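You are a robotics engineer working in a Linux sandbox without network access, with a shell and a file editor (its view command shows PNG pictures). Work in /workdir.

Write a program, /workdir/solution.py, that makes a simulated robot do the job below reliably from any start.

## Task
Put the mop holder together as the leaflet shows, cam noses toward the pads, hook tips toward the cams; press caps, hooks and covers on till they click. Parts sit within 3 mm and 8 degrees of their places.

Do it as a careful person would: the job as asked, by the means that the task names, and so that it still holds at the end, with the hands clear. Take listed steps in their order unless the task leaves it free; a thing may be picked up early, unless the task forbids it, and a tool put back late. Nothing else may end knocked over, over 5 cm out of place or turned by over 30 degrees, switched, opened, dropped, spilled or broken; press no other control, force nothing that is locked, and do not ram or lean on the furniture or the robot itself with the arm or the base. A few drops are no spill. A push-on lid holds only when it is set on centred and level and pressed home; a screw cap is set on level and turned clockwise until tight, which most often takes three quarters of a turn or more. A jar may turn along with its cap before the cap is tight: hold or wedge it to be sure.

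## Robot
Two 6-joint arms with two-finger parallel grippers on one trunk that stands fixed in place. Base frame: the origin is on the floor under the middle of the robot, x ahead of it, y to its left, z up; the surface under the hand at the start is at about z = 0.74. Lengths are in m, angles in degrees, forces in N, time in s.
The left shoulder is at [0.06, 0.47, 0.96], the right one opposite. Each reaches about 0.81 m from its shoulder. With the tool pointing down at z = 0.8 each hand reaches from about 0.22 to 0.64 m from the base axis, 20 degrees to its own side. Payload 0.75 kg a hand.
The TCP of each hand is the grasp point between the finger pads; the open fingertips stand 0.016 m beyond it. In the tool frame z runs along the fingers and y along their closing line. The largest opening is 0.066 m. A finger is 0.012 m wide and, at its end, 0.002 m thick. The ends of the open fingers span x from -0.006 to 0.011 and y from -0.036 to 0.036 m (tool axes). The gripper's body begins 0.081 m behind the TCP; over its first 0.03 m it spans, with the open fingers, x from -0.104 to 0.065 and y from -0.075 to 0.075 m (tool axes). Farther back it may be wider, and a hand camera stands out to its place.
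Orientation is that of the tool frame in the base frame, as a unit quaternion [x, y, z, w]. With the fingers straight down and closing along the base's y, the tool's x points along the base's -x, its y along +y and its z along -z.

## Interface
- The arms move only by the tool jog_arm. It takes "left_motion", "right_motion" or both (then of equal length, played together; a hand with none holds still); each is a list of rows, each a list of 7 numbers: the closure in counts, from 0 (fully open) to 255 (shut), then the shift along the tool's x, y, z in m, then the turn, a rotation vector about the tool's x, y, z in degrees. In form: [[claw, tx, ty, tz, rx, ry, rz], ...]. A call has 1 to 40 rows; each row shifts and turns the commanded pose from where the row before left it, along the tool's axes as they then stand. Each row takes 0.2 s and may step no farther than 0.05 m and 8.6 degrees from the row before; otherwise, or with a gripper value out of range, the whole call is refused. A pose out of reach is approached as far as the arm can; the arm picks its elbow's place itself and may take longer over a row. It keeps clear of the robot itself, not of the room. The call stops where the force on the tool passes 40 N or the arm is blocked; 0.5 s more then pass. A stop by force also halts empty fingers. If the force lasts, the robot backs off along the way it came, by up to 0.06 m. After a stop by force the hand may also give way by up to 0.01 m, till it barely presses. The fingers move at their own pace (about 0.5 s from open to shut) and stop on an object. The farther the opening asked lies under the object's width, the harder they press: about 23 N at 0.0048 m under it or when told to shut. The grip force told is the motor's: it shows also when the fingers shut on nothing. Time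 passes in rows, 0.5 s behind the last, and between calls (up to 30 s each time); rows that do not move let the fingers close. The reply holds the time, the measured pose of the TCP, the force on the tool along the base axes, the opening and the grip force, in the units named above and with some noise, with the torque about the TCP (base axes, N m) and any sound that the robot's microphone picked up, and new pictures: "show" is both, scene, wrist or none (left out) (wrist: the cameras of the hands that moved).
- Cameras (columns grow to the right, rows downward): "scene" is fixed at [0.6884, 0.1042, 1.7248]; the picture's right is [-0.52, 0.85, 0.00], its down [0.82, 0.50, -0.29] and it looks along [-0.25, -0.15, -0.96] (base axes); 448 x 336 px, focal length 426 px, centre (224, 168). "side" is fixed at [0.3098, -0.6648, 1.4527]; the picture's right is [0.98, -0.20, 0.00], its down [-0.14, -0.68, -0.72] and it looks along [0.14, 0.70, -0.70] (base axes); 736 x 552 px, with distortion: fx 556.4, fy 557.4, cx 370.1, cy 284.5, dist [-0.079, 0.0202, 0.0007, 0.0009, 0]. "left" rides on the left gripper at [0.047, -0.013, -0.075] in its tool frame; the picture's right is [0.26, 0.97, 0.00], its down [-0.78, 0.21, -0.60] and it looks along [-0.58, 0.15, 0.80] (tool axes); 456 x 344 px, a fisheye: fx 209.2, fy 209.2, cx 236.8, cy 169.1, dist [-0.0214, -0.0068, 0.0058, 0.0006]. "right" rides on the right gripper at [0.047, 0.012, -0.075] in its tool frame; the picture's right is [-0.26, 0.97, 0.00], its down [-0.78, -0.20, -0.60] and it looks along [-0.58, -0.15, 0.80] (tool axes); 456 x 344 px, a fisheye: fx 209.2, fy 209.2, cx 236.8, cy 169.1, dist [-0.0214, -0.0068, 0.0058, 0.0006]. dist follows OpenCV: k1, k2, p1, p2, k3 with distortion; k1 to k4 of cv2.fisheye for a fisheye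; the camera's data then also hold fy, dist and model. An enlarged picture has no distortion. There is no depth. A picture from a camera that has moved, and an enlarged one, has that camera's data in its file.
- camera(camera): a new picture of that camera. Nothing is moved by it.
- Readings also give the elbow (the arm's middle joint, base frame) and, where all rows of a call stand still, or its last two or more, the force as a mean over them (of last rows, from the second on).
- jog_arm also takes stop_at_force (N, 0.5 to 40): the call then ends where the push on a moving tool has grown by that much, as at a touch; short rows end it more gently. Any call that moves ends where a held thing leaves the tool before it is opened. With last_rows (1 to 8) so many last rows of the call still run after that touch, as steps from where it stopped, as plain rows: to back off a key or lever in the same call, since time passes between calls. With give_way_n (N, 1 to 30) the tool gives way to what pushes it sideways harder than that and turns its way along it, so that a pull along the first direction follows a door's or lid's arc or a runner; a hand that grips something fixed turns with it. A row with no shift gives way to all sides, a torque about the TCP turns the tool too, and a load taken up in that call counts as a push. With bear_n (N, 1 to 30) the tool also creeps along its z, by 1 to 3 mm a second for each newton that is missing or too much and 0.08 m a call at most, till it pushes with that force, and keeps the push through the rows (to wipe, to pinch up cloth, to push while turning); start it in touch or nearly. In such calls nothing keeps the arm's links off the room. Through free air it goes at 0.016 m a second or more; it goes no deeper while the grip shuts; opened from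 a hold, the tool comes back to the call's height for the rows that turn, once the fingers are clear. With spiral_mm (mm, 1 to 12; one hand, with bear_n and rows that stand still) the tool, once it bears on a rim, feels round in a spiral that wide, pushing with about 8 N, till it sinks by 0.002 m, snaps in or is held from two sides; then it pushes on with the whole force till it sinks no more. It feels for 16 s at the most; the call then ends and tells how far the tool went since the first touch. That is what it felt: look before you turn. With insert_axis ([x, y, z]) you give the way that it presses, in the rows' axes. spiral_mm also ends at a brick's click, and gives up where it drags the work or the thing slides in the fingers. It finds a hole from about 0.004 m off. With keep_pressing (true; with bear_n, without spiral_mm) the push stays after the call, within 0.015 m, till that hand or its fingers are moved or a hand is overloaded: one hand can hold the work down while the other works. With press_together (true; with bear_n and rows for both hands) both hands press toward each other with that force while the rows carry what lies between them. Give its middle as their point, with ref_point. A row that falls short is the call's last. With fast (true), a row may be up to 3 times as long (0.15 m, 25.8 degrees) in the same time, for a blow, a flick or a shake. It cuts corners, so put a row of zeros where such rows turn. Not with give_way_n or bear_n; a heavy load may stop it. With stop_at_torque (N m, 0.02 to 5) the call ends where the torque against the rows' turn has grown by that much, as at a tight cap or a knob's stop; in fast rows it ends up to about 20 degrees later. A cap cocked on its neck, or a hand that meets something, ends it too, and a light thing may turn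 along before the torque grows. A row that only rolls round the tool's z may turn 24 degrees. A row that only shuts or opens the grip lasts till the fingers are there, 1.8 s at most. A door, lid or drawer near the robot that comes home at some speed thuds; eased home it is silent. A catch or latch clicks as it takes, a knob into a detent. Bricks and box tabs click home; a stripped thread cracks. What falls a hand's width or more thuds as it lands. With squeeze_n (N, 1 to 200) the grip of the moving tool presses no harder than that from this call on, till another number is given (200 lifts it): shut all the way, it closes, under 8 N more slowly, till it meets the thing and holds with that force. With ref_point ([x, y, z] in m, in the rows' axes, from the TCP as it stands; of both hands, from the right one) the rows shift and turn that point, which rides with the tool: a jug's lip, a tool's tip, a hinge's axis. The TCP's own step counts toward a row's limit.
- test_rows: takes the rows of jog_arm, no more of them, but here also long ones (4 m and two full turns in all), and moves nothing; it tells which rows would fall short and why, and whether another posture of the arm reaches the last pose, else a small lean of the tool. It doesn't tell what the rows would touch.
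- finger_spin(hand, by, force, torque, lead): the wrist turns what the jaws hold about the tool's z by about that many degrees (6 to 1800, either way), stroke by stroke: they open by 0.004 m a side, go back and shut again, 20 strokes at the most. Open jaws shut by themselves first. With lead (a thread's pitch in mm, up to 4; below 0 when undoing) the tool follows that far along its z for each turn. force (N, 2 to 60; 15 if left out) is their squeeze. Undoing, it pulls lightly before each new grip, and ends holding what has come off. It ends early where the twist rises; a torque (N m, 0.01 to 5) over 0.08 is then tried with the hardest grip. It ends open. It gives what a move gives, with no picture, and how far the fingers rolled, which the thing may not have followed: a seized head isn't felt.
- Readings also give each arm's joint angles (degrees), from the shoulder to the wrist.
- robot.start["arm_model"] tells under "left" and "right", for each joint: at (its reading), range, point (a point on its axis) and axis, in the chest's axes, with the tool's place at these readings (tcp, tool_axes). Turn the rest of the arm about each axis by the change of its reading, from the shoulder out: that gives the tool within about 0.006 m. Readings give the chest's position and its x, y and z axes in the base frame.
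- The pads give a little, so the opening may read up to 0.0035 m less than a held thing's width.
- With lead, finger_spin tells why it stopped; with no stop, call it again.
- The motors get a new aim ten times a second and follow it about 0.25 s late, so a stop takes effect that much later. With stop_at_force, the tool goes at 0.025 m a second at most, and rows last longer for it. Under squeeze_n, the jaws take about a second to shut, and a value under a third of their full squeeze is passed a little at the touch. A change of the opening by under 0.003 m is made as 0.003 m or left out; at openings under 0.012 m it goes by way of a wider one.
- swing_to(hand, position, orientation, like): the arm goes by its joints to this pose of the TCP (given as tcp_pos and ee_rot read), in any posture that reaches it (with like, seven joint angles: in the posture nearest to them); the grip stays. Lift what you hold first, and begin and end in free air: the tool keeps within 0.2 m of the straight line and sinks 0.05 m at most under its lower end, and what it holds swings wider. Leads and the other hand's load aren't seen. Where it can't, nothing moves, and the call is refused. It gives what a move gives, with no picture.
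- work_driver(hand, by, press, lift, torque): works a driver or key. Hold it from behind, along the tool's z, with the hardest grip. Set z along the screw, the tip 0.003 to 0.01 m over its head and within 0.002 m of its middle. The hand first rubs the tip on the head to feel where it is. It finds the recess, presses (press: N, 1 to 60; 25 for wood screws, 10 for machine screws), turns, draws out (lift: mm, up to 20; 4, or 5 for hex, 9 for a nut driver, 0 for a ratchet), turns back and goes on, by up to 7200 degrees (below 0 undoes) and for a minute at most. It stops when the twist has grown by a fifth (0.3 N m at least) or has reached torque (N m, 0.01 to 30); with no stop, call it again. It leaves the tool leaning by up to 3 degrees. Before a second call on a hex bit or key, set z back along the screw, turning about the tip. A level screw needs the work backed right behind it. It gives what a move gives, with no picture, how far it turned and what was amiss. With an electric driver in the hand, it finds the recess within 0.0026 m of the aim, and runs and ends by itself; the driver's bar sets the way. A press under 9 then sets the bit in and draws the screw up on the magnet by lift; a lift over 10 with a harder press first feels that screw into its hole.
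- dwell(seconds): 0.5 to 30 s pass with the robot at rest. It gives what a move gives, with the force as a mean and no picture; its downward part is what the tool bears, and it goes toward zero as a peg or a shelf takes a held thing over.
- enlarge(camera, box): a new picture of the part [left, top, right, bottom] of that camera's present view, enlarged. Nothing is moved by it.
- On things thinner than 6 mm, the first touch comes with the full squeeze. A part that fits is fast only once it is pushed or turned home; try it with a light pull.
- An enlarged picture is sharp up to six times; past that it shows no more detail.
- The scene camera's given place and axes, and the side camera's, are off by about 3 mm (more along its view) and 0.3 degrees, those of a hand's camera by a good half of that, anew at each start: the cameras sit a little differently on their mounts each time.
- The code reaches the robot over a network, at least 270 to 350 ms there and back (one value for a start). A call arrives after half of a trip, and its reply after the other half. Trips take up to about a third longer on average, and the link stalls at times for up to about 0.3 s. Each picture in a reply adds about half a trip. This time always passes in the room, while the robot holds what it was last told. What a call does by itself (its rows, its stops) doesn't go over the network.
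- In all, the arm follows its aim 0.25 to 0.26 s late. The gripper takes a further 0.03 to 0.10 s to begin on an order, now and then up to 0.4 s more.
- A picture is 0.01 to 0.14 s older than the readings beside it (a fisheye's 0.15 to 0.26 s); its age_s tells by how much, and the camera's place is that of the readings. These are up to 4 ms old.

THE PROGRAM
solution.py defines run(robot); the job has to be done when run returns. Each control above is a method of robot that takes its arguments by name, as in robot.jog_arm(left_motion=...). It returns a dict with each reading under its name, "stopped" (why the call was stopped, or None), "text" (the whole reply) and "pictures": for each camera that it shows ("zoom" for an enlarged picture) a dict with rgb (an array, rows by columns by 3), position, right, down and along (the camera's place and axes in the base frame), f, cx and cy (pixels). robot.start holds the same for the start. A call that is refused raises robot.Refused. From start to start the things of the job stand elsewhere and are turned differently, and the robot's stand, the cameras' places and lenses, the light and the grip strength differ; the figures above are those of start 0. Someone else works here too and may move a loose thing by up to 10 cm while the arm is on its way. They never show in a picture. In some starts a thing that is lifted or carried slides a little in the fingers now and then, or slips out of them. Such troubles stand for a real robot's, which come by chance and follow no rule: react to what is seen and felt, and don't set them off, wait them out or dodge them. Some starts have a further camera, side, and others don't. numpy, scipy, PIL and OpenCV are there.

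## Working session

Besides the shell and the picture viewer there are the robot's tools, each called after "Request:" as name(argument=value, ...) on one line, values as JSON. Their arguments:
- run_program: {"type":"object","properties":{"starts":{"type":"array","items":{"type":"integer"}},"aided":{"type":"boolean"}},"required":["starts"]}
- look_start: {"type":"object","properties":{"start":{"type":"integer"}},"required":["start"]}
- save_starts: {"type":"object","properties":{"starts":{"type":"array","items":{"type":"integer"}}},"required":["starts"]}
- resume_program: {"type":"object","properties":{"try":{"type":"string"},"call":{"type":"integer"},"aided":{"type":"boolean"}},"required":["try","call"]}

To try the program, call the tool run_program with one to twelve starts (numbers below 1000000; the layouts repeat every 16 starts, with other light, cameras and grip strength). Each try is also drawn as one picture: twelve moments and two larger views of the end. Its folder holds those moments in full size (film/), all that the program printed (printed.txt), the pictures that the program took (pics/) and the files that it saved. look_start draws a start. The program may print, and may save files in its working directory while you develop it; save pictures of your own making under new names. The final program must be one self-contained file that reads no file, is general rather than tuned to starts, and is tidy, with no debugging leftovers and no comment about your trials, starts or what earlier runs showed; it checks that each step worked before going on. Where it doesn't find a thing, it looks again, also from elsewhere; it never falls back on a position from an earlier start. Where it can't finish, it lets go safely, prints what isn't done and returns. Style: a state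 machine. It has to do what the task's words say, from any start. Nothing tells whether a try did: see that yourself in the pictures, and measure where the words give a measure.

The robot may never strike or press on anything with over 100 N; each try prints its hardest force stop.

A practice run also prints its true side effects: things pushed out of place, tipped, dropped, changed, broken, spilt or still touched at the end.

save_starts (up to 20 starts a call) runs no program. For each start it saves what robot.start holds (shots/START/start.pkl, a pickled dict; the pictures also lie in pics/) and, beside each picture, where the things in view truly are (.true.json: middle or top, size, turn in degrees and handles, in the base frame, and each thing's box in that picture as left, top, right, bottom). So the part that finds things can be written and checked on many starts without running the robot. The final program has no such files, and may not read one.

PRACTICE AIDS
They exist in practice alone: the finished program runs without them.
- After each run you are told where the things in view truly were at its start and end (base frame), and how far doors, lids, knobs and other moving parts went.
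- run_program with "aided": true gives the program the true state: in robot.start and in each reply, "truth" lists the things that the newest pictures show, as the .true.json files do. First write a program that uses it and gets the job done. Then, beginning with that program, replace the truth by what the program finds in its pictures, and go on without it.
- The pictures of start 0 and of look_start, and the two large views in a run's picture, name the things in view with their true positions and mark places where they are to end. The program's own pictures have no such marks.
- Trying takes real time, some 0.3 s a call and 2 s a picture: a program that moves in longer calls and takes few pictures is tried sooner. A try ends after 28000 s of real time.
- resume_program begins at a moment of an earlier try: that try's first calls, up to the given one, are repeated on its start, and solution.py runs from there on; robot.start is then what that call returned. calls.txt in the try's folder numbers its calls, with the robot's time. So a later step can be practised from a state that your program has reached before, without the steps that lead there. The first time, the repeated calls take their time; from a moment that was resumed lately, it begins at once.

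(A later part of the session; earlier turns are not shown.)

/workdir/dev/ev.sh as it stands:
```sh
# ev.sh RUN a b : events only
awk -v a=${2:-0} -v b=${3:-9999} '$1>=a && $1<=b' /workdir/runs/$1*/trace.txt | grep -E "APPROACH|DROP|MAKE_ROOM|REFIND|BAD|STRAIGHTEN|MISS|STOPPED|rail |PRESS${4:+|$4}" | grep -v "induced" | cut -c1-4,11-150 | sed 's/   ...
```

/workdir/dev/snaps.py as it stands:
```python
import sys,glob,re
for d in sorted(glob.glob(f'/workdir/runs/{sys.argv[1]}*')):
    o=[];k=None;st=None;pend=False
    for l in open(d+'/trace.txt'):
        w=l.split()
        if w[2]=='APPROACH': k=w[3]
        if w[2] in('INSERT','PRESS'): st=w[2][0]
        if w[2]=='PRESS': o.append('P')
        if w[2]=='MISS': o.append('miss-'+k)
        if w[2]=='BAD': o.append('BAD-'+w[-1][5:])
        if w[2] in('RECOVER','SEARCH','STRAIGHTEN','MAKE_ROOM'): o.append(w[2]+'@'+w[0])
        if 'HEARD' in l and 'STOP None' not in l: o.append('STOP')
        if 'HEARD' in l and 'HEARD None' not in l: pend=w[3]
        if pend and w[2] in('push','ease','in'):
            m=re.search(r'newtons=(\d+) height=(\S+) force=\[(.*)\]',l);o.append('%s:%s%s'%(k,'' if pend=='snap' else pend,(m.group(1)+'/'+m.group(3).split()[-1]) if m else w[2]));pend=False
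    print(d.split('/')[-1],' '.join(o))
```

Request:
run_program(starts=[208,210,211,212,214,215,217,218,220,221,222,223], aided=false)

```text
start 208: the program ran to its end; ended at 1158 s after 785 calls; force stops 0; side effects: none; picture: runs/028_start208/film.png
truly, at the start (base frame, m): grip cam middle [0.485, 0.183, 0.761], turned -45.0 degrees; grip pad middle [0.59, -0.184, 0.763], turned -173.0 degrees; grip cam middle [0.401, 0.224, 0.761], turned -130.0 degrees; grip pad middle [0.596, -0.283, 0.763], turned 92.0 degrees; grip cam middle [0.467, 0.245, 0.761], turned 149.0 degrees; grip pad middle [0.407, -0.172, 0.763], turned 36.0 degrees; cam cap middle [0.557, 0.243, 0.756], turned -50.0 degrees; cam cap middle [0.62, 0.232, 0.756], turned -45.0 degrees; cam cap middle [0.587, 0.059, 0.756], turned -146.0 degrees; tool hook middle [0.42, -0.235, 0.782], turned -90.0 degrees; tool hook middle [0.42, -0.295, 0.782], turned -90.0 degrees; tool hook middle [0.42, -0.355, 0.782], turned -90.0 degrees; screw cover middle [0.379, 0.32, 0.756], turned 97.0 degrees; screw cover middle [0.369, -0.245, 0.756], turned 12.0 degrees; yellow duster middle [0.485, 0.478, 0.756], its own corners [[0.551, 0.534, 0.741], [0.608, 0.465, 0.741], [0.362, 0.396, 0.741], [0.435, 0.575, 0.741]], 37% lying open; mop holder work board middle [0.485, -0.055, 0.751], turned -90.0 degrees
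truly, at the end (base frame, m): grip cam middle [0.53, -0.141, 0.769], turned -89.0 degrees; grip pad middle [0.528, -0.088, 0.771], turned -90.0 degrees; grip cam middle [0.53, -0.041, 0.769], turned -92.0 degrees; grip pad middle [0.528, -0.188, 0.771], turned 90.0 degrees; grip cam middle [0.53, 0.06, 0.769], turned -91.0 degrees; grip pad middle [0.528, 0.013, 0.771], turned 90.0 degrees; cam cap middle [0.53, -0.135, 0.789], turned -105.0 degrees; cam cap middle [0.53, -0.035, 0.789], turned -45.0 degrees; cam cap middle [0.53, 0.065, 0.789], turned -160.0 degrees; tool hook middle [0.489, -0.135, 0.785], turned -91.0 degrees; tool hook middle [0.489, -0.035, 0.785], turned -90.0 degrees; tool hook middle [0.489, 0.065, 0.785], turned -90.0 degrees; screw cover middle [0.514, 0.112, 0.765], turned 89.0 degrees; screw cover middle [0.514, -0.222, 0.765], turned 90.0 degrees; glass spray bottle middle [0.336, 0.655, 0.816], turned -78.0 degrees; folded blue t-shirt middle [0.43, -0.61, 0.771], turned -89.0 degrees

start 210: the program ran to its end; ended at 1348 s after 884 calls; force stops 0; side effects: none; picture: runs/028_start210/film.png
truly, at the start (base frame, m): grip cam middle [0.494, 0.344, 0.761], turned 153.0 degrees; grip pad middle [0.64, -0.01, 0.763], turned 28.0 degrees; grip cam middle [0.506, 0.185, 0.761], turned -55.0 degrees; grip pad middle [0.381, -0.259, 0.763], turned 55.0 degrees; grip cam middle [0.669, 0.243, 0.761], turned 121.0 degrees; grip pad middle [0.551, -0.29, 0.763], turned 95.0 degrees; cam cap middle [0.592, 0.21, 0.756], turned -29.0 degrees; cam cap middle [0.608, 0.357, 0.756], turned 41.0 degrees; cam cap middle [0.441, 0.305, 0.756], turned -122.0 degrees; tool hook middle [0.47, -0.235, 0.782], turned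 -90.0 degrees; tool hook middle [0.47, -0.295, 0.782], turned -90.0 degrees; tool hook middle [0.47, -0.355, 0.782], turned -90.0 degrees; screw cover middle [0.689, 0.18, 0.756], turned 78.0 degrees; screw cover middle [0.439, -0.126, 0.756], turned 119.0 degrees; mop holder work board middle [0.535, -0.055, 0.751], turned -90.0 degrees; holder rail middle [0.565, -0.055, 0.769], turned -90.0 degrees
truly, at the end (base frame, m): grip cam middle [0.581, -0.14, 0.769], turned -89.0 degrees; grip pad middle [0.58, 0.012, 0.771], turned 90.0 degrees; grip cam middle [0.582, -0.039, 0.769], turned -89.0 degrees; grip pad middle [0.579, -0.087, 0.771], turned 90.0 degrees; grip cam middle [0.582, 0.06, 0.769], turned -92.0 degrees; grip pad middle [0.578, -0.187, 0.771], turned 90.0 degrees; cam cap middle [0.581, -0.134, 0.789], turned -82.0 degrees; cam cap middle [0.582, 0.066, 0.789], turned -77.0 degrees; cam cap middle [0.581, -0.034, 0.789], turned 166.0 degrees; tool hook middle [0.541, 0.066, 0.785], turned -89.0 degrees; tool hook middle [0.54, -0.034, 0.785], turned -90.0 degrees; tool hook middle [0.54, -0.134, 0.785], turned -90.0 degrees; screw cover middle [0.565, -0.221, 0.765], turned 90.0 degrees; screw cover middle [0.566, 0.113, 0.765], turned 90.0 degrees; glass spray bottle middle [0.386, 0.655, 0.816], turned -78.0 degrees; folded blue t-shirt middle [0.48, -0.609, 0.771], turned -89.0 degrees

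start 211: the program ran to its end; ended at 1172 s after 765 calls; force stops 0; side effects: none; picture: runs/028_start211/film.png
truly, at the start (base frame, m): grip cam middle [0.543, 0.337, 0.761], turned 152.0 degrees; grip pad middle [0.595, -0.009, 0.763], turned 72.0 degrees; grip cam middle [0.621, 0.419, 0.761], turned -23.0 degrees; grip pad middle [0.374, -0.041, 0.763], turned -161.0 degrees; grip cam middle [0.629, 0.354, 0.761], turned -140.0 degrees; grip pad middle [0.617, -0.214, 0.763], turned 21.0 degrees; cam cap middle [0.485, 0.432, 0.756], turned 77.0 degrees; cam cap middle [0.48, 0.336, 0.756], turned -85.0 degrees; cam cap middle [0.375, 0.472, 0.756], turned -89.0 degrees; tool hook middle [0.42, -0.085, 0.782], turned -90.0 degrees; tool hook middle [0.42, -0.145, 0.782], turned -90.0 degrees; tool hook middle [0.42, -0.205, 0.782], turned -90.0 degrees; screw cover middle [0.329, 0.185, 0.756], turned 46.0 degrees; screw cover middle [0.319, -0.003, 0.756], turned 15.0 degrees; mop holder work board middle [0.485, 0.095, 0.751], turned -90.0 degrees; holder rail middle [0.515, 0.095, 0.769], turned -90.0 degrees
truly, at the end (base frame, m): grip cam middle [0.532, 0.108, 0.769], turned -90.0 degrees; grip pad middle [0.528, -0.039, 0.771], turned 90.0 degrees; grip cam middle [0.531, 0.008, 0.769], turned -94.0 degrees; grip pad middle [0.53, 0.161, 0.771], turned -90.0 degrees; grip cam middle [0.531, 0.209, 0.769], turned -91.0 degrees; grip pad middle [0.529, 0.061, 0.771], turned 90.0 degrees; cam cap middle [0.531, 0.114, 0.789], turned 45.0 degrees; cam cap middle [0.531, 0.014, 0.789], turned -130.0 degrees; cam cap middle [0.531, 0.214, 0.789], turned -38.0 degrees; tool hook middle [0.49, 0.114, 0.785], turned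 -89.0 degrees; tool hook middle [0.49, 0.214, 0.785], turned -89.0 degrees; tool hook middle [0.49, 0.014, 0.785], turned -90.0 degrees; screw cover middle [0.516, 0.261, 0.765], turned 89.0 degrees; screw cover middle [0.514, -0.073, 0.765], turned -91.0 degrees; folded blue t-shirt middle [0.43, -0.46, 0.771], turned -89.0 degrees; security tag middle [0.345, -0.608, 0.751], turned -65.0 degrees

start 212: the program ran to its end; ended at 1276 s after 798 calls; force stops 0; side effects: none; picture: runs/028_start212/film.png
truly, at the start (base frame, m): grip cam middle [0.6, 0.213, 0.761], turned -171.0 degrees; grip pad middle [0.534, -0.356, 0.763], turned -126.0 degrees; grip cam middle [0.519, 0.333, 0.761], turned -101.0 degrees; grip pad middle [0.421, -0.372, 0.763], turned 167.0 degrees; grip cam middle [0.452, 0.289, 0.761], turned 34.0 degrees; grip pad middle [0.462, -0.16, 0.763], turned -173.0 degrees; cam cap middle [0.675, 0.272, 0.756], turned -2.0 degrees; cam cap middle [0.658, 0.32, 0.756], turned -176.0 degrees; cam cap middle [0.643, 0.171, 0.756], turned -101.0 degrees; tool hook middle [0.47, -0.235, 0.782], turned -90.0 degrees; tool hook middle [0.47, -0.295, 0.782], turned -90.0 degrees; tool hook middle [0.47, -0.355, 0.782], turned -90.0 degrees; screw cover middle [0.358, 0.043, 0.756], turned 126.0 degrees; screw cover middle [0.455, -0.111, 0.756], turned 95.0 degrees; mop holder work board middle [0.535, -0.055, 0.751], turned -90.0 degrees; holder rail middle [0.565, -0.055, 0.769], turned -90.0 degrees
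truly, at the end (base frame, m): grip cam middle [0.581, 0.059, 0.769], turned -89.0 degrees; grip pad middle [0.579, -0.189, 0.771], turned 90.0 degrees; grip cam middle [0.581, -0.142, 0.769], turned -89.0 degrees; grip pad middle [0.579, -0.089, 0.771], turned 91.0 degrees; grip cam middle [0.581, -0.041, 0.769], turned -89.0 degrees; grip pad middle [0.579, 0.012, 0.771], turned -90.0 degrees; cam cap middle [0.581, -0.036, 0.789], turned -66.0 degrees; cam cap middle [0.581, -0.136, 0.789], turned 11.0 degrees; cam cap middle [0.581, 0.064, 0.789], turned -102.0 degrees; tool hook middle [0.54, 0.064, 0.785], turned -90.0 degrees; tool hook middle [0.54, -0.036, 0.785], turned -90.0 degrees; tool hook middle [0.54, -0.136, 0.785], turned -90.0 degrees; screw cover middle [0.565, 0.111, 0.765], turned -90.0 degrees; screw cover middle [0.565, -0.223, 0.765], turned 90.0 degrees; glass spray bottle middle [0.386, 0.655, 0.816], turned -78.0 degrees; folded blue t-shirt middle [0.48, -0.61, 0.771], turned -89.0 degrees

start 214: the program ran to its end; ended at 1014 s after 687 calls; force stops 0; side effects: none; picture: runs/028_start214/film.png
truly, at the start (base frame, m): grip cam middle [0.496, 0.382, 0.761], turned 70.0 degrees; grip pad middle [0.372, -0.049, 0.763], turned 157.0 degrees; grip cam middle [0.593, 0.346, 0.761], turned 112.0 degrees; grip pad middle [0.344, -0.143, 0.763], turned -179.0 degrees; grip cam middle [0.615, 0.447, 0.761], turned -170.0 degrees; grip pad middle [0.595, -0.166, 0.763], turned 82.0 degrees; cam cap middle [0.57, 0.291, 0.756], turned 36.0 degrees; cam cap middle [0.47, 0.445, 0.756], turned -83.0 degrees; cam cap middle [0.613, 0.213, 0.756], turned 92.0 degrees; tool hook middle [0.42, -0.135, 0.782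], turned -90.0 degrees; tool hook middle [0.42, -0.195, 0.782], turned -90.0 degrees; tool hook middle [0.42, -0.255, 0.782], turned -90.0 degrees; screw cover middle [0.386, 0.25, 0.756], turned 77.0 degrees; screw cover middle [0.319, 0.065, 0.756], turned 12.0 degrees; mop holder work board middle [0.485, 0.045, 0.751], turned -90.0 degrees; holder rail middle [0.515, 0.045, 0.769], turned -90.0 degrees
truly, at the end (base frame, m): grip cam middle [0.531, -0.042, 0.769], turned -91.0 degrees; grip pad middle [0.529, 0.011, 0.771], turned 90.0 degrees; grip cam middle [0.531, 0.059, 0.769], turned -90.0 degrees; grip pad middle [0.529, 0.111, 0.771], turned -90.0 degrees; grip cam middle [0.531, 0.159, 0.769], turned -90.0 degrees; grip pad middle [0.529, -0.089, 0.771], turned 90.0 degrees; cam cap middle [0.531, -0.036, 0.789], turned 57.0 degrees; cam cap middle [0.531, 0.064, 0.789], turned 146.0 degrees; cam cap middle [0.531, 0.164, 0.789], turned 93.0 degrees; tool hook middle [0.49, 0.164, 0.785], turned -90.0 degrees; tool hook middle [0.49, -0.036, 0.785], turned -90.0 degrees; tool hook middle [0.49, 0.064, 0.785], turned -90.0 degrees; screw cover middle [0.515, 0.211, 0.765], turned 90.0 degrees; screw cover middle [0.515, -0.123, 0.765], turned -91.0 degrees; folded blue t-shirt middle [0.43, -0.51, 0.771], turned -89.0 degrees; folded blue t-shirt middle [0.44, -0.506, 0.75], turned -91.0 degrees

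start 215: the program ran to its end; ended at 1081 s after 625 calls; force stops 0; side effects: none; picture: runs/028_start215/film.png
truly, at the start (base frame, m): grip cam middle [0.414, 0.318, 0.761], turned -76.0 degrees; grip pad middle [0.342, 0.036, 0.763], turned 174.0 degrees; grip cam middle [0.545, 0.28, 0.761], turned 105.0 degrees; grip pad middle [0.378, -0.331, 0.763], turned 94.0 degrees; grip cam middle [0.476, 0.391, 0.761], turned 140.0 degrees; grip pad middle [0.594, -0.284, 0.763], turned 108.0 degrees; cam cap middle [0.597, 0.338, 0.756], turned 24.0 degrees; cam cap middle [0.482, 0.451, 0.756], turned 117.0 degrees; cam cap middle [0.603, 0.15, 0.756], turned -8.0 degrees; tool hook middle [0.42, -0.135, 0.782], turned -90.0 degrees; tool hook middle [0.42, -0.195, 0.782], turned -90.0 degrees; tool hook middle [0.42, -0.255, 0.782], turned -90.0 degrees; screw cover middle [0.634, 0.219, 0.756], turned 138.0 degrees; screw cover middle [0.304, -0.173, 0.755], turned 38.0 degrees; mop holder work board middle [0.485, 0.045, 0.751], turned -90.0 degrees; holder rail middle [0.515, 0.045, 0.769], turned -90.0 degrees
truly, at the end (base frame, m): grip cam middle [0.543, -0.037, 0.769], turned -87.0 degrees; grip pad middle [0.541, 0.015, 0.771], turned 91.0 degrees; grip cam middle [0.54, 0.163, 0.769], turned -88.0 degrees; grip pad middle [0.539, 0.116, 0.771], turned 91.0 degrees; grip cam middle [0.542, 0.063, 0.769], turned -91.0 degrees; grip pad middle [0.543, -0.084, 0.771], turned 91.0 degrees; cam cap middle [0.543, -0.031, 0.79], turned -28.0 degrees; cam cap middle [0.485, 0.454, 0.756], turned 118.0 degrees; cam cap middle [0.612, 0.156, 0.756], turned -7.0 degrees; tool hook middle [0.434, -0.133, 0.782], turned -89.0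 degrees; tool hook middle [0.435, -0.193, 0.782], turned -89.0 degrees; tool hook middle [0.436, -0.253, 0.782], turned -89.0 degrees; screw cover middle [0.641, 0.225, 0.756], turned 139.0 degrees; screw cover middle [0.314, -0.173, 0.754], turned 42.0 degrees; folded blue t-shirt middle [0.43, -0.51, 0.771], turned -89.0 degrees; folded blue t-shirt middle [0.44, -0.506, 0.75], turned -91.0 degrees
Not done: the cap at [0.535, 0.162] isn't in place.
Not done: the cap at [0.535, 0.062] isn't in place.
Not done: the cap at [0.535, -0.038] hasn't clicked home.
Not done: the hook at [0.489, 0.162] isn't in place.
Not done: the hook at [0.489, 0.062] isn't in place.
Not done: the hook at [0.489, -0.038] isn't in place.
Not done: the cover at [0.519, 0.209] isn't in place.
Not done: the cover at [0.519, -0.125] isn't in place.

start 217: the program ran to its end; ended at 1050 s after 688 calls; force stops 0; side effects: none; picture: runs/028_start217/film.png
truly, at the start (base frame, m): grip cam middle [0.567, 0.411, 0.761], turned 126.0 degrees; grip pad middle [0.412, -0.362, 0.763], turned 85.0 degrees; grip cam middle [0.5, 0.447, 0.761], turned 177.0 degrees; grip pad middle [0.325, -0.189, 0.763], turned -147.0 degrees; grip cam middle [0.544, 0.352, 0.761], turned 177.0 degrees; grip pad middle [0.324, -0.14, 0.763], turned 68.0 degrees; cam cap middle [0.404, 0.427, 0.756], turned -175.0 degrees; cam cap middle [0.4, 0.285, 0.756], turned -113.0 degrees; cam cap middle [0.29, 0.25, 0.756], turned -141.0 degrees; tool hook middle [0.37, -0.135, 0.782], turned -90.0 degrees; tool hook middle [0.37, -0.195, 0.782], turned -90.0 degrees; tool hook middle [0.37, -0.255, 0.782], turned -90.0 degrees; screw cover middle [0.351, 0.203, 0.756], turned 27.0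 degrees; screw cover middle [0.563, -0.164, 0.756], turned -117.0 degrees; mop holder work board middle [0.435, 0.045, 0.751], turned -90.0 degrees; holder rail middle [0.465, 0.045, 0.769], turned -90.0 degrees
truly, at the end (base frame, m): grip cam middle [0.481, 0.061, 0.769], turned -90.0 degrees; grip pad middle [0.479, 0.113, 0.771], turned 90.0 degrees; grip cam middle [0.481, 0.161, 0.769], turned -90.0 degrees; grip pad middle [0.479, 0.013, 0.771], turned -90.0 degrees; grip cam middle [0.481, -0.04, 0.769], turned -91.0 degrees; grip pad middle [0.48, -0.087, 0.771], turned 90.0 degrees; cam cap middle [0.481, 0.166, 0.789], turned -147.0 degrees; cam cap middle [0.481, -0.034, 0.789], turned -86.0 degrees; cam cap middle [0.481, 0.066, 0.789], turned -109.0 degrees; tool hook middle [0.44, 0.166, 0.785], turned -90.0 degrees; tool hook middle [0.44, -0.034, 0.785], turned -90.0 degrees; tool hook middle [0.44, 0.066, 0.785], turned -90.0 degrees; screw cover middle [0.465, 0.213, 0.765], turned -90.0 degrees; screw cover middle [0.465, -0.121, 0.765], turned -89.0 degrees; folded blue t-shirt middle [0.38, -0.51, 0.771], turned -89.0 degrees; folded blue t-shirt middle [0.39, -0.505, 0.75], turned -91.0 degrees

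start 218: the program ran to its end; ended at 1223 s after 814 calls; force stops 0; side effects: none; picture: runs/028_start218/film.png
truly, at the start (base frame, m): grip cam middle [0.654, 0.288, 0.761], turned 150.0 degrees; grip pad middle [0.373, -0.165, 0.763], turned -144.0 degrees; grip cam middle [0.493, 0.347, 0.761], turned 135.0 degrees; grip pad middle [0.392, -0.334, 0.763], turned -108.0 degrees; grip cam middle [0.534, 0.181, 0.761], turned -52.0 degrees; grip pad middle [0.43, -0.17, 0.763], turned -17.0 degrees; cam cap middle [0.599, 0.26, 0.756], turned 23.0 degrees; cam cap middle [0.639, 0.337, 0.756], turned 14.0 degrees; cam cap middle [0.352, 0.072, 0.752], turned 44.0 degrees; tool hook middle [0.47, -0.235, 0.782], turned -90.0 degrees; tool hook middle [0.47, -0.295, 0.782], turned -90.0 degrees; tool hook middle [0.47, -0.355, 0.782], turned -90.0 degrees; screw cover middle [0.416, 0.124, 0.756], turned -30.0 degrees; screw cover middle [0.4, 0.017, 0.756], turned -163.0 degrees; mop holder work board middle [0.535, -0.055, 0.751], turned -90.0 degrees; holder rail middle [0.565, -0.055, 0.769], turned -90.0 degrees
truly, at the end (base frame, m): grip cam middle [0.581, 0.06, 0.769], turned -92.0 degrees; grip pad middle [0.58, 0.012, 0.771], turned -90.0 degrees; grip cam middle [0.581, -0.14, 0.769], turned -89.0 degrees; grip pad middle [0.579, -0.188, 0.771], turned -90.0 degrees; grip cam middle [0.582, -0.04, 0.769], turned -88.0 degrees; grip pad middle [0.579, -0.088, 0.771], turned 89.0 degrees; cam cap middle [0.581, -0.135, 0.789], turned -25.0 degrees; cam cap middle [0.581, 0.065, 0.789], turned -59.0 degrees; cam cap middle [0.581, -0.035, 0.789], turned -81.0 degrees; tool hook middle [0.54, 0.065, 0.785], turned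 -90.0 degrees; tool hook middle [0.54, -0.035, 0.785], turned -90.0 degrees; tool hook middle [0.54, -0.135, 0.785], turned -90.0 degrees; screw cover middle [0.565, -0.222, 0.765], turned -90.0 degrees; screw cover middle [0.566, 0.112, 0.765], turned 90.0 degrees; glass spray bottle middle [0.386, 0.655, 0.816], turned -78.0 degrees; folded blue t-shirt middle [0.48, -0.61, 0.771], turned -89.0 degrees

start 220: the program ran to its end; ended at 1142 s after 777 calls; force stops 0; side effects: none; picture: runs/028_start220/film.png
truly, at the start (base frame, m): grip cam middle [0.563, 0.237, 0.761], turned 75.0 degrees; grip pad middle [0.408, -0.518, 0.763], turned -110.0 degrees; grip cam middle [0.44, 0.22, 0.761], turned 152.0 degrees; grip pad middle [0.546, -0.265, 0.763], turned -23.0 degrees; grip cam middle [0.541, 0.151, 0.761], turned -21.0 degrees; grip pad middle [0.421, -0.394, 0.763], turned 68.0 degrees; cam cap middle [0.35, 0.287, 0.756], turned 144.0 degrees; cam cap middle [0.417, 0.16, 0.756], turned -45.0 degrees; cam cap middle [0.27, 0.092, 0.756], turned 129.0 degrees; tool hook middle [0.37, -0.285, 0.782], turned -90.0 degrees; tool hook middle [0.37, -0.345, 0.782], turned -90.0 degrees; tool hook middle [0.37, -0.405, 0.782], turned -90.0 degrees; screw cover middle [0.314, 0.214, 0.756], turned 58.0 degrees; screw cover middle [0.578, -0.052, 0.756], turned -15.0 degrees; mop holder work board middle [0.435, -0.105, 0.751], turned -90.0 degrees; holder rail middle [0.465, -0.105, 0.769], turned -90.0 degrees
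truly, at the end (base frame, m): grip cam middle [0.48, 0.009, 0.769], turned -88.0 degrees; grip pad middle [0.478, -0.039, 0.771], turned 90.0 degrees; grip cam middle [0.48, -0.091, 0.769], turned -88.0 degrees; grip pad middle [0.478, -0.239, 0.771], turned 90.0 degrees; grip cam middle [0.48, -0.191, 0.769], turned -90.0 degrees; grip pad middle [0.478, -0.139, 0.771], turned 90.0 degrees; cam cap middle [0.48, -0.086, 0.789], turned 22.0 degrees; cam cap middle [0.48, -0.186, 0.789], turned -89.0 degrees; cam cap middle [0.48, 0.014, 0.789], turned -170.0 degrees; tool hook middle [0.439, 0.014, 0.785], turned -90.0 degrees; tool hook middle [0.439, -0.186, 0.785], turned -90.0 degrees; tool hook middle [0.439, -0.086, 0.785], turned -90.0 degrees; screw cover middle [0.464, -0.273, 0.765], turned 90.0 degrees; screw cover middle [0.464, 0.061, 0.765], turned -90.0 degrees; glass spray bottle middle [0.286, 0.605, 0.816], turned -78.0 degrees; folded blue t-shirt middle [0.38, -0.66, 0.771], turned -89.0 degrees

start 221: the program ran to its end; ended at 1184 s after 783 calls; force stops 0; side effects: none; picture: runs/028_start221/film.png
truly, at the start (base frame, m): grip cam middle [0.411, 0.315, 0.761], turned -159.0 degrees; grip pad middle [0.403, -0.098, 0.763], turned -74.0 degrees; grip cam middle [0.603, 0.42, 0.761], turned -68.0 degrees; grip pad middle [0.399, -0.333, 0.763], turned 103.0 degrees; grip cam middle [0.486, 0.417, 0.761], turned 60.0 degrees; grip pad middle [0.606, -0.181, 0.763], turned -7.0 degrees; cam cap middle [0.52, 0.33, 0.756], turned -10.0 degrees; cam cap middle [0.625, 0.369, 0.756], turned 28.0 degrees; cam cap middle [0.367, 0.368, 0.756], turned 176.0 degrees; tool hook middle [0.42, -0.135, 0.782],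 turned -90.0 degrees; tool hook middle [0.42, -0.195, 0.782], turned -90.0 degrees; tool hook middle [0.42, -0.255, 0.782], turned -90.0 degrees; screw cover middle [0.377, 0.202, 0.756], turned 49.0 degrees; screw cover middle [0.419, 0.018, 0.756], turned -161.0 degrees; mop holder work board middle [0.485, 0.045, 0.751], turned -90.0 degrees; holder rail middle [0.515, 0.045, 0.769], turned -90.0 degrees
truly, at the end (base frame, m): grip cam middle [0.532, 0.06, 0.769], turned -91.0 degrees; grip pad middle [0.53, -0.087, 0.771], turned 90.0 degrees; grip cam middle [0.532, 0.16, 0.769], turned -89.0 degrees; grip pad middle [0.53, 0.113, 0.771], turned 90.0 degrees; grip cam middle [0.532, -0.039, 0.769], turned -88.0 degrees; grip pad middle [0.53, 0.013, 0.771], turned 90.0 degrees; cam cap middle [0.532, 0.166, 0.789], turned -23.0 degrees; cam cap middle [0.532, -0.034, 0.789], turned 26.0 degrees; cam cap middle [0.532, 0.066, 0.789], turned 75.0 degrees; tool hook middle [0.491, 0.166, 0.785], turned -89.0 degrees; tool hook middle [0.491, -0.034, 0.785], turned -90.0 degrees; tool hook middle [0.491, 0.066, 0.785], turned -90.0 degrees; screw cover middle [0.516, 0.213, 0.765], turned 90.0 degrees; screw cover middle [0.516, -0.121, 0.765], turned -91.0 degrees; folded blue t-shirt middle [0.43, -0.51, 0.771], turned -89.0 degrees; folded blue t-shirt middle [0.44, -0.505, 0.75], turned -91.0 degrees

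start 222: the program ran to its end; ended at 1043 s after 683 calls; force stops 0; side effects: none; picture: runs/028_start222/film.png
truly, at the start (base frame, m): grip cam middle [0.553, 0.232, 0.761], turned 177.0 degrees; grip pad middle [0.526, -0.421, 0.763], turned -8.0 degrees; grip cam middle [0.545, 0.176, 0.761], turned 132.0 degrees; grip pad middle [0.325, -0.293, 0.763], turned 90.0 degrees; grip cam middle [0.408, 0.244, 0.761], turned -163.0 degrees; grip pad middle [0.324, -0.365, 0.763], turned -41.0 degrees; cam cap middle [0.414, 0.161, 0.756], turned 107.0 degrees; cam cap middle [0.441, 0.301, 0.756], turned 96.0 degrees; cam cap middle [0.304, 0.248, 0.756], turned -169.0 degrees; tool hook middle [0.37, -0.285, 0.782], turned -90.0 degrees; tool hook middle [0.37, -0.345, 0.782], turned -90.0 degrees; tool hook middle [0.37, -0.405, 0.782], turned -90.0 degrees; screw cover middle [0.35, 0.113, 0.756], turned 14.0 degrees; screw cover middle [0.374, -0.202, 0.756], turned -85.0 degrees; mop holder work board middle [0.435, -0.105, 0.751], turned -90.0 degrees; holder rail middle [0.465, -0.105, 0.769], turned -90.0 degrees
truly, at the end (base frame, m): grip cam middle [0.481, -0.191, 0.769], turned -90.0 degrees; grip pad middle [0.479, -0.039, 0.771], turned 90.0 degrees; grip cam middle [0.481, -0.092, 0.769], turned -90.0 degrees; grip pad middle [0.48, -0.139, 0.771], turned -90.0 degrees; grip cam middle [0.481, 0.009, 0.769], turned -91.0 degrees; grip pad middle [0.48, -0.239, 0.771], turned -90.0 degrees; cam cap middle [0.482, -0.086, 0.789], turned 136.0 degrees; cam cap middle [0.482, 0.014, 0.789], turned -83.0 degrees; cam cap middle [0.482, -0.186, 0.789], turned 141.0 degrees; tool hook middle [0.441, 0.014, 0.785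], turned -90.0 degrees; tool hook middle [0.441, -0.186, 0.785], turned -91.0 degrees; tool hook middle [0.441, -0.086, 0.785], turned -90.0 degrees; screw cover middle [0.466, 0.061, 0.765], turned -90.0 degrees; screw cover middle [0.466, -0.273, 0.765], turned -90.0 degrees; glass spray bottle middle [0.286, 0.605, 0.816], turned -78.0 degrees; folded blue t-shirt middle [0.38, -0.66, 0.771], turned -89.0 degrees

start 223: the program ran to its end; ended at 1165 s after 776 calls; force stops 0; side effects: none; picture: runs/028_start223/film.png
truly, at the start (base frame, m): grip cam middle [0.474, 0.361, 0.761], turned -9.0 degrees; grip pad middle [0.396, -0.056, 0.763], turned -12.0 degrees; grip cam middle [0.415, 0.361, 0.761], turned 149.0 degrees; grip pad middle [0.609, -0.373, 0.763], turned -19.0 degrees; grip cam middle [0.601, 0.337, 0.761], turned -176.0 degrees; grip pad middle [0.462, -0.346, 0.763], turned -122.0 degrees; cam cap middle [0.489, 0.255, 0.756], turned 162.0 degrees; cam cap middle [0.403, 0.237, 0.756], turned -157.0 degrees; cam cap middle [0.354, 0.176, 0.756], turned -70.0 degrees; tool hook middle [0.42, -0.185, 0.782], turned -90.0 degrees; tool hook middle [0.42, -0.245, 0.782], turned -90.0 degrees; tool hook middle [0.42, -0.305, 0.782], turned -90.0 degrees; screw cover middle [0.333, 0.129, 0.756], turned -74.0 degrees; screw cover middle [0.634, 0.065, 0.756], turned 161.0 degrees; mop holder work board middle [0.485, -0.005, 0.751], turned -90.0 degrees; holder rail middle [0.515, -0.005, 0.769], turned -90.0 degrees
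truly, at the end (base frame, m): grip cam middle [0.53, 0.109, 0.769], turned -91.0 degrees; grip pad middle [0.529, -0.039, 0.771], turned 90.0 degrees; grip cam middle [0.531, 0.008, 0.769], turned -91.0 degrees; grip pad middle [0.53, -0.138, 0.771], turned 90.0 degrees; grip cam middle [0.531, -0.091, 0.769], turned -89.0 degrees; grip pad middle [0.528, 0.061, 0.771], turned -90.0 degrees; cam cap middle [0.531, -0.086, 0.789], turned 121.0 degrees; cam cap middle [0.531, 0.014, 0.789], turned -108.0 degrees; cam cap middle [0.53, 0.114, 0.789], turned -52.0 degrees; tool hook middle [0.49, 0.014, 0.785], turned -90.0 degrees; tool hook middle [0.489, 0.114, 0.785], turned -89.0 degrees; tool hook middle [0.49, -0.086, 0.785], turned -90.0 degrees; screw cover middle [0.516, -0.173, 0.765], turned -89.0 degrees; screw cover middle [0.514, 0.161, 0.765], turned 90.0 degrees; folded blue t-shirt middle [0.43, -0.56, 0.771], turned -89.0 degrees; glass spray bottle middle [0.336, 0.705, 0.816], turned -78.0 degrees
```

```bash
cd /workdir/dev; python3 snaps.py 028 | cut -c1-420; sh ev.sh 028_start215
```

```text
028_start208 miss-cam miss-cam miss-cam miss-cam miss-cam cap:9/14.5 cap:9/13.5 MAKE_ROOM@485 hook:ease hook:19/24.6 hook:14/19.9 hook:14/20.6 P cover:9/15.6 P cover:14/20.3
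028_start210 cap:9/17.6 cap:19/23.0 cap:4/12.7 hook:14/17.7 hook:14/18.8 hook:19/23.6 P cover:9/15.4 P cover:14/19.5
028_start211 miss-cam cap:9/12.3 cap:19/20.6 cap:4/12.7 hook:9/11.5 hook:19/22.4 hook:14/18.5 P cover:9/16.1 P cover:14/22.0 BAD-cam STRAIGHTEN@722 BAD-cam STRAIGHTEN@743
028_start212 miss-cam cap:14/18.9 cap:19/20.4 cap:14/18.5 hook:9/15.0 hook:9/15.6 hook:9/15.3 cover:9/15.3 P cover:14/20.5
028_start214 miss-cam miss-cam miss-cap cap:14/18.3 cap:19/21.8 cap:14/17.7 hook:9/15.9 hook:19/22.4 hook:9/13.0 P cover:14/18.1 P cover:14/17.8
028_start215 BAD-cam STRAIGHTEN@323 STOP RECOVER@327 SEARCH@331 P P BAD-cap P P P
028_start217 miss-cam cap:9/15.9 P cap:14/20.2 cap:9/15.0 hook:19/22.0 hook:9/16.3 hook:9/15.0 cover:9/17.5 P cover:19/25.3
028_start218 cap:14/22.8 cap:9/17.3 cap:4/16.7 hook:9/15.3 hook:14/19.0 hook:9/14.5 RECOVER@684 SEARCH@688 P cover:9/14.4 P cover:14/19.3
028_start220 MAKE_ROOM@284 SEARCH@284 cap:9/14.5 cap:19/25.2 miss-cap cap:19/23.0 hook:14/20.1 hook:14/20.1 hook:19/21.1 cover:9/14.7 P cover:14/18.4
028_start221 miss-pad miss-pad miss-pad miss-pad MAKE_ROOM@315 SEARCH@315 cap:14/18.7 cap:4/13.0 cap:9/17.4 BAD-cam STRAIGHTEN@505 hook:19/23.2 hook:14/23.5 hook:9/16.2 P cover:14/19.6 miss-cover P cover:19/25.8
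028_start222 cap:9/15.8 cap:9/20.5 cap:4/10.6 hook:9/13.6 hook:4/11.2 hook:14/19.1 cover:9/11.6 cover:9/16.3
028_start223 MAKE_ROOM@287 SEARCH@287 cap:14/19.2 cap:14/22.0 cap:14/18.2 hook:19/21.3 hook:19/22.8 hook:19/23.8 P cover:19/24.8 P cover:9/14.7
| 40 A cam [-273 -101 12] -> 80 left c10.7 w28 tilt 40>40| 77 A cam [-346 -39 12] -> -20 left c6.4 w28 tilt -15>-15| 113 A cam [-235 30 12] -> -120 left c5.4 w28 tilt 0>0| 152 A pad [ 9 -173 15] -> 33 left c8.7 w36 tilt 35>35| 188 A pad [ 376 -137 13] -> -67 S right c10.3 w36 tilt 0>0| 218 A pad [ 40 -140 14] -> -67 left c5.2 w36 tilt 5>5| 257 A pad [329 79 14] -> 133 right c5.8 w36 tilt 15>15| 299 BAD SEAT cam| 305 A cam [85 16 20] -> 80 right c7.2 w28 tilt 25>25| 311 A cam [80 21 20] -> 80 right c9.7 w39 tilt 30>30| 323 STRAIGHTEN | 327 STOPPED why=stopped in row 1 (right hand): the held thing left the tool; the commanded pose is now the measured one| 331 A cam [78 34 20] -> 80 S right c14.2 w28 tilt -25>-25| 359 A cam [ 110 -150 12] -> 80 right c7.2 w28 tilt 25>25| 407 A cap [-293 83 7] -> 80 left c8.5 w21 tilt 35>35| 410 A cap [-406 -33 7] -> 80 left c8.7 w21 tilt 35>35| 413 A cap [-105 89 7] -> 80 left c9.3 w21 tilt 35>35| 417 A cap [-303 82 4] -> 80 S left c11.8 w21 tilt -0>0| 442 A cap [ 0 -110 7] -> 80 right c6.4 w21 tilt 20>20| 463 REFIND_RAIL | 491 PRESS | 494 REFIND_RAIL | 507 PRESS | 527 BAD SEAT cap| 527 A cap [69 16 43] -> 80 right c8.5 w21 tilt -16>-30| 530 A cap [67 24 47] -> 80 left c10.6 w21 tilt 18>35| 536 PRESS | 542 REFIND_RAIL | 555 PRESS | 575 REFIND_RAIL | 588 PRESS | 609 REFIND_RAIL 
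```

View /workdir/runs/028_start215/film.png

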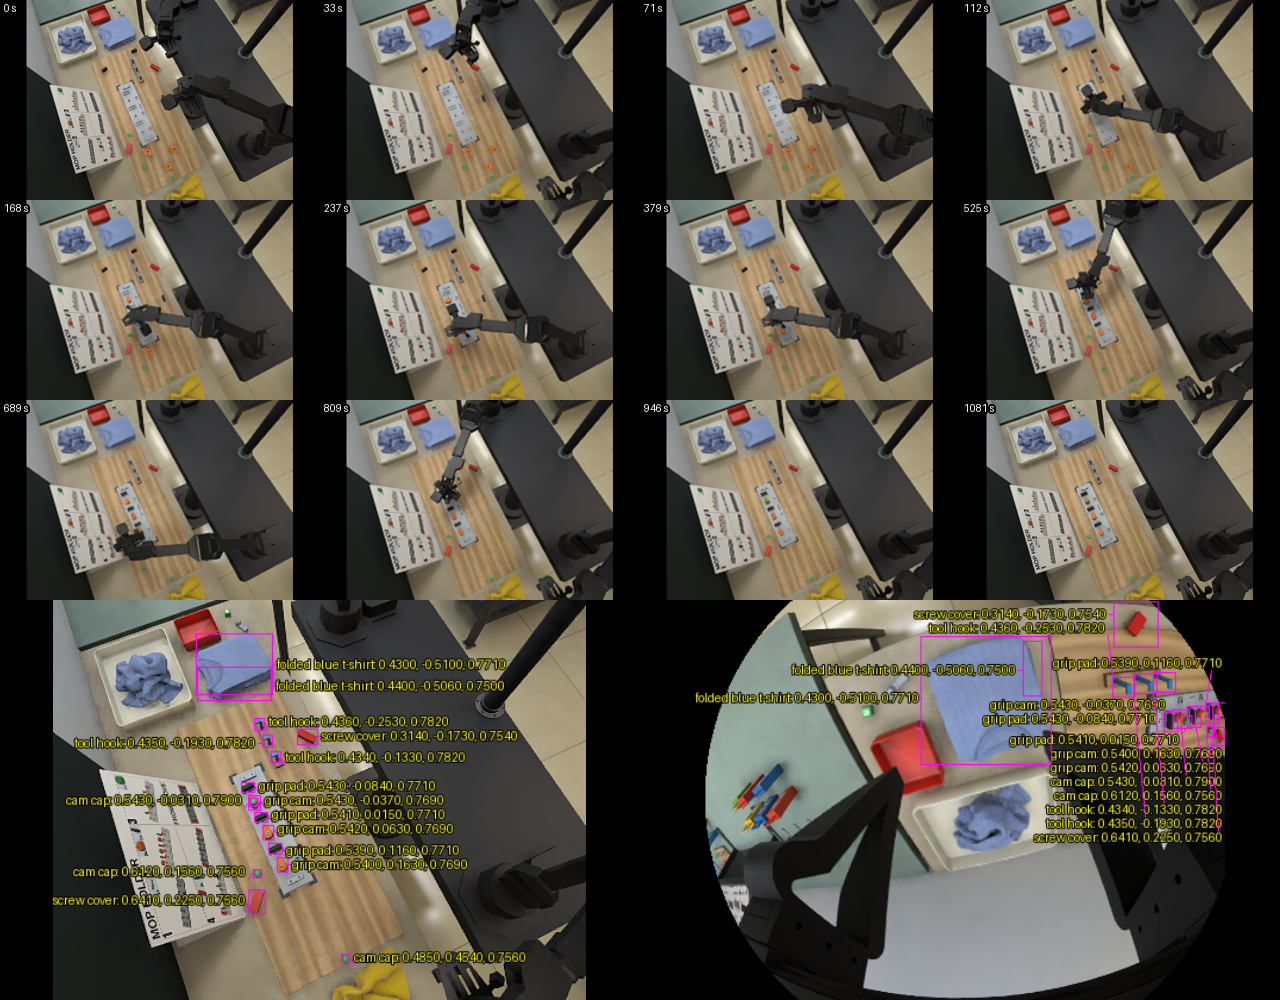

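```bash
cd /workdir/runs; awk '$1>=255 && $1<=470' 028_start215/trace.txt | grep -v "ease err" | sed 's/  */ /g; s/cha=//; s/fixed=//' | cut -c1-150 | grep -vE " (CHOOSE|CARRY|LIFT|CHECK_HOLD|RELEASE|GRASP) "
```

```text
 257 402s fix [0.4 -1.0 0.0 -0.1 0.0 0.0]
 257 402s review kind=pad o0.87 s0.98 v0.89 misfit=[0.5 0.4 0.7 0.7] rival=-0.01
 257 402s APPROACH pad at [329. 79. 14.] -> 133 right c5.8 w36 tilt 15>15 q[ 36. 58. 50. 11. 64. -60.]
 263 418s saw parts=[('pad', 328, 79, 16)]
 263 418s hover o0.97 s0.92 v1.00 [0.6 -0.6 1.8 -0.3 0.4 -0.7] False
 270 426s at err=[-0.3 0.8 -0.4 0.5 0.2 -0.2]
 271 427s grip gap=33.1 width=36.0
 274 430s fix [-0.4 -0.3 -0.2 -0.4 0.3 0.1]
 274 430s held o0.98 s0.72 v0.85 [0.6 0.0 -2.0 -0.0 -0.2 0.1] True chi=3.98
 277 435s fix [1.3 -0.4 0.0 -0.1 -0.4 0.2]
 277 435s held o0.88 s0.63 v0.85 [0.7 0.0 -2.0 -0.0 -0.1 0.2] True chi=4.07
 277 435s INSERT 
 281 439s fix [0.3 0.2 0.0 -0.0 0.0 -0.1]
 281 439s held o0.86 s0.64 v0.85 [0.4 0.2 -1.7 0.1 -0.2 0.0] True chi=2.46
 288 447s in err=[-0.1 -0.4 -0.1 -0.3 -0.1 0.1]
 289 449s push newtons=4 height=-0.2 force=[-4.2 -3.9 11.9]
 293 455s VERIFY 
 296 459s fix [-0.9 -0.6 0.1 0.2 0.1 -0.1]
 296 459s review kind=pad o0.89 s0.94 v0.91 misfit=[0.2 0.4 0.7 0.3] rival=-0.00
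 296 459s INSPECT 
 299 464s fix [0.1 0.0 0.0 -0.0 0.2 0.0]
 299 464s review kind=cam o0.64 s0.57 v0.91 misfit=[0.3 0.2 0.2 1.2] rival=0.01
 299 464s BAD SEAT kind=cam
 305 479s fix [0.1 0.0 -0.2 0.0 0.0 -0.0]
 305 479s review kind=cam o0.94 s1.00 v0.90 misfit=[0.1 0.1 0.2 0.7] rival=-0.00
 305 479s review kind=cam o0.95 s1.00 v0.89 misfit=[0.5 0.1 0.1 3.0] rival=0.01
 305 479s APPROACH cam at [85. 16. 20.] -> 80 right c7.2 w28 tilt 25>25 q[ 40. 58. 53. 16. 49. -46.]
 311 495s fix [0.6 0.2 0.1 -0.0 0.1 -0.0]
 311 495s saw parts=[('cam', 80, 21, 20)]
 311 495s hover o0.97 s0.99 v0.90 [0.1 -0.2 0.2 0.2 0.2 89.0] True
 311 495s APPROACH cam at [80. 21. 20.] -> 80 right c9.7 w39 tilt 30>30 q[ 51. 58. 54. -33. 51. 65.]
 314 500s fix [-0.2 0.2 -0.2 -0.2 -0.1 -0.1]
 314 500s saw parts=[('cam', 80, 21, 20)]
 314 500s hover o0.98 s0.99 v0.92 [0.0 -0.2 0.1 -0.1 0.1 -0.0] True
 322 510s at err=[-0.1 -0.2 0.1 0.0 0.2 0.4]
 323 512s grip gap=36.4 width=39.0
 323 512s STRAIGHTEN 
 327 521s HEARD None STOP stopped in row 1 (right hand): the held thing left the tool; the commanded pose is now the measured one
 327 521s STOPPED why=stopped in row 1 (right hand): the held thing left the tool; the commanded pose is now the measured one
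 327 521s RECOVER 
 331 525s saw parts=[('cam', 78, 34, 20)]
 331 525s SEARCH 
 331 525s APPROACH cam at [78. 34. 20.] -> 80 STOPOVER right c14.2 w28 tilt -25>-25 q[ 63. 57. 56. -23. 81. -48.]
 335 539s saw parts=[('cam', 77, 34, 21)]
 335 539s hover o0.95 s0.90 v0.96 [0.5 0.7 0.9 -0.0 0.3 0.0] False
 343 550s at err=[0.1 -0.1 0.0 0.2 -0.2 -0.3]
 344 551s grip gap=24.8 width=28.0
 347 554s held o0.95 s0.90 v0.94 [-0.7 -0.2 -1.2 -0.5 0.0 -0.0] False chi=1.30
 351 563s held o0.97 s0.91 v0.97 [-0.6 -0.2 -1.2 -0.5 -0.0 -0.1] False chi=1.26
 351 563s SET_DOWN 
 356 569s down err=[-0.6 0.3 0.0 0.5 0.2 0.5]
 359 574s APPROACH cam at [ 110. -150. 12.] -> 80 right c7.2 w28 tilt 25>25 q[ 39. 60. 49. 18. 54. -55.]
 362 578s fix [2.2 3.0 3.9 -1.0 0.1 0.4]
 362 578s saw parts=[('cam', 112, -154, 8)]
 362 578s hover o1.00 s0.95 v0.92 [1.3 -4.3 -3.5 -0.9 -0.5 -0.5] True
 369 587s at err=[-0.0 0.5 0.2 0.0 -0.5 0.4]
 370 588s grip gap=25.2 width=28.0
 373 591s held o0.99 s0.75 v0.95 [-1.0 0.4 -0.5 0.3 -0.5 0.8] False chi=1.94
 377 596s fix [2.9 9.3 -3.5 0.5 0.1 0.7]
 377 596s held o0.97 s0.78 v0.94 [-1.0 0.3 -0.5 0.1 -0.5 1.0] True chi=2.00
 377 596s INSERT 
 381 601s fix [-0.3 0.3 -0.8 0.3 0.0 -0.1]
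 381 601s held o0.97 s0.77 v0.95 [-1.0 0.3 -0.4 0.1 -0.5 0.9] True chi=1.89
 388 609s in err=[0.3 1.0 -0.6 -0.1 0.1 -0.2]
 389 610s push newtons=0 height=12.9 force=[-2.8 -2.7 2.7]
 390 612s push newtons=0 height=7.1 force=[1.7 0.9 3.1]
 391 613s push newtons=4 height=0.7 force=[-2.5 -2.6 8.3]
 395 619s VERIFY 
 397 620s fix [0.2 0.2 0.0 0.1 -0.0 -0.0]
 397 620s review kind=cam o0.98 s0.99 v0.90 misfit=[0.4 0.4 0.2 2.6] rival=-0.00
 397 620s INSPECT 
 401 628s fix [4.1 -4.4 0.3 0.9 0.9 0.7]
 401 628s review kind=cam o0.93 s1.00 v0.91 misfit=[0.2 0.2 0.5 1.1] rival=-0.01
 407 644s fix [6.4 -1.8 -0.7 0.1 0.8 0.7]
 407 644s review kind=cam o0.93 s1.00 v0.91 misfit=[0.3 0.2 0.4 0.6] rival=0.00
 407 644s review kind=cam o0.93 s1.00 v0.90 misfit=[0.8 0.0 0.3 1.7] rival=-0.01
 407 644s NEXT_STEP 
 407 644s APPROACH cap at [-293. 83. 7.] -> 80 left c8.5 w21 tilt 35>35 q[48. 58. 53. -3. 31. 6.]
 410 656s saw parts=[('cap', -303, 82, 4), ('cover', -188, 118, 4)]
 410 656s hover o0.96 s0.96 v0.92 [-0.4 10.1 -2.5 0.5 0.1 -1.0] False
 410 656s APPROACH cap at [-406. -33. 7.] -> 80 left c8.7 w21 tilt 35>35 q[48. 58. 53. -3. 31. 6.]
 413 670s saw parts=[('cap', -401, -28, 4)]
 413 670s hover o0.96 s0.96 v0.91 [4.2 -5.2 -2.7 -0.4 0.2 -0.2] False
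 413 670s APPROACH cap at [-105. 89. 7.] -> 80 left c9.3 w21 tilt 35>35 q[48. 58. 53. -3. 31. 6.]
 417 690s saw parts=[('cap', -118, 95, 4)]
 417 690s hover o0.87 s0.95 v0.92 [6.5 12.6 -2.3 0.6 -0.1 -1.4] False
 417 690s APPROACH cap at [-303. 82. 4.] -> 80 STOPOVER left c11.8 w21 tilt -0>0 q[51. 53. 62. -0. 62. 3.]
 420 710s saw parts=[('cap', -300, 80, 8)]
 420 710s hover o0.89 s0.86 v0.99 [-1.7 -3.6 3.9 -0.4 0.0 -1.1] False
 427 718s at err=[-0.6 -0.9 0.2 -0.0 -0.5 0.4]
 428 719s grip gap=19.8 width=21.0
 431 722s held o0.94 s0.78 v0.95 [-0.1 0.0 -0.4 0.3 0.4 -0.0] False chi=0.47
 434 729s fix [-0.1 -6.0 0.9 0.5 -0.5 0.2]
 434 729s held o0.94 s0.94 v0.98 [-0.1 0.0 -0.4 0.1 0.3 -0.0] True chi=0.24
 434 729s SET_DOWN 
 439 736s down err=[0.8 0.3 0.7 -0.6 -0.6 0.1]
 442 741s APPROACH cap at [ 0. -110. 7.] -> 80 right c6.4 w21 tilt 20>20 q[45. 58. 48. -8. 52. 14.]
 448 766s fix [-3.3 0.4 -0.1 -0.3 -0.4 -0.2]
 448 766s saw parts=[('cap', -1, -110, 8)]
 448 766s hover o0.97 s0.96 v1.00 [-0.3 0.5 1.0 -0.1 0.1 5.4] True
 456 776s at err=[0.6 0.6 0.8 0.1 -0.0 0.0]
 457 777s grip gap=19.8 width=21.0
 460 780s fix [0.8 -0.0 -0.4 -0.2 -0.3 -0.3]
 460 780s held o0.91 s0.86 v0.98 [0.1 0.4 0.6 -0.1 0.0 -0.0] True chi=0.24
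 463 784s held o0.94 s0.80 v0.96 [0.1 0.5 0.4 -0.1 0.1 -0.0] False chi=0.21
 463 784s REFIND_RAIL 
 467 789s fix [2.3 -2.7 -1.8 0.4 0.4 0.0]
 470 794s fix [4.6 -2.7 -0.1 -0.3 -0.5 -0.3]
 470 794s held o0.96 s0.81 v0.96 [-0.0 0.0 0.1 -0.1 0.0 0.0] True chi=0.04
 470 794s INSERT 
```

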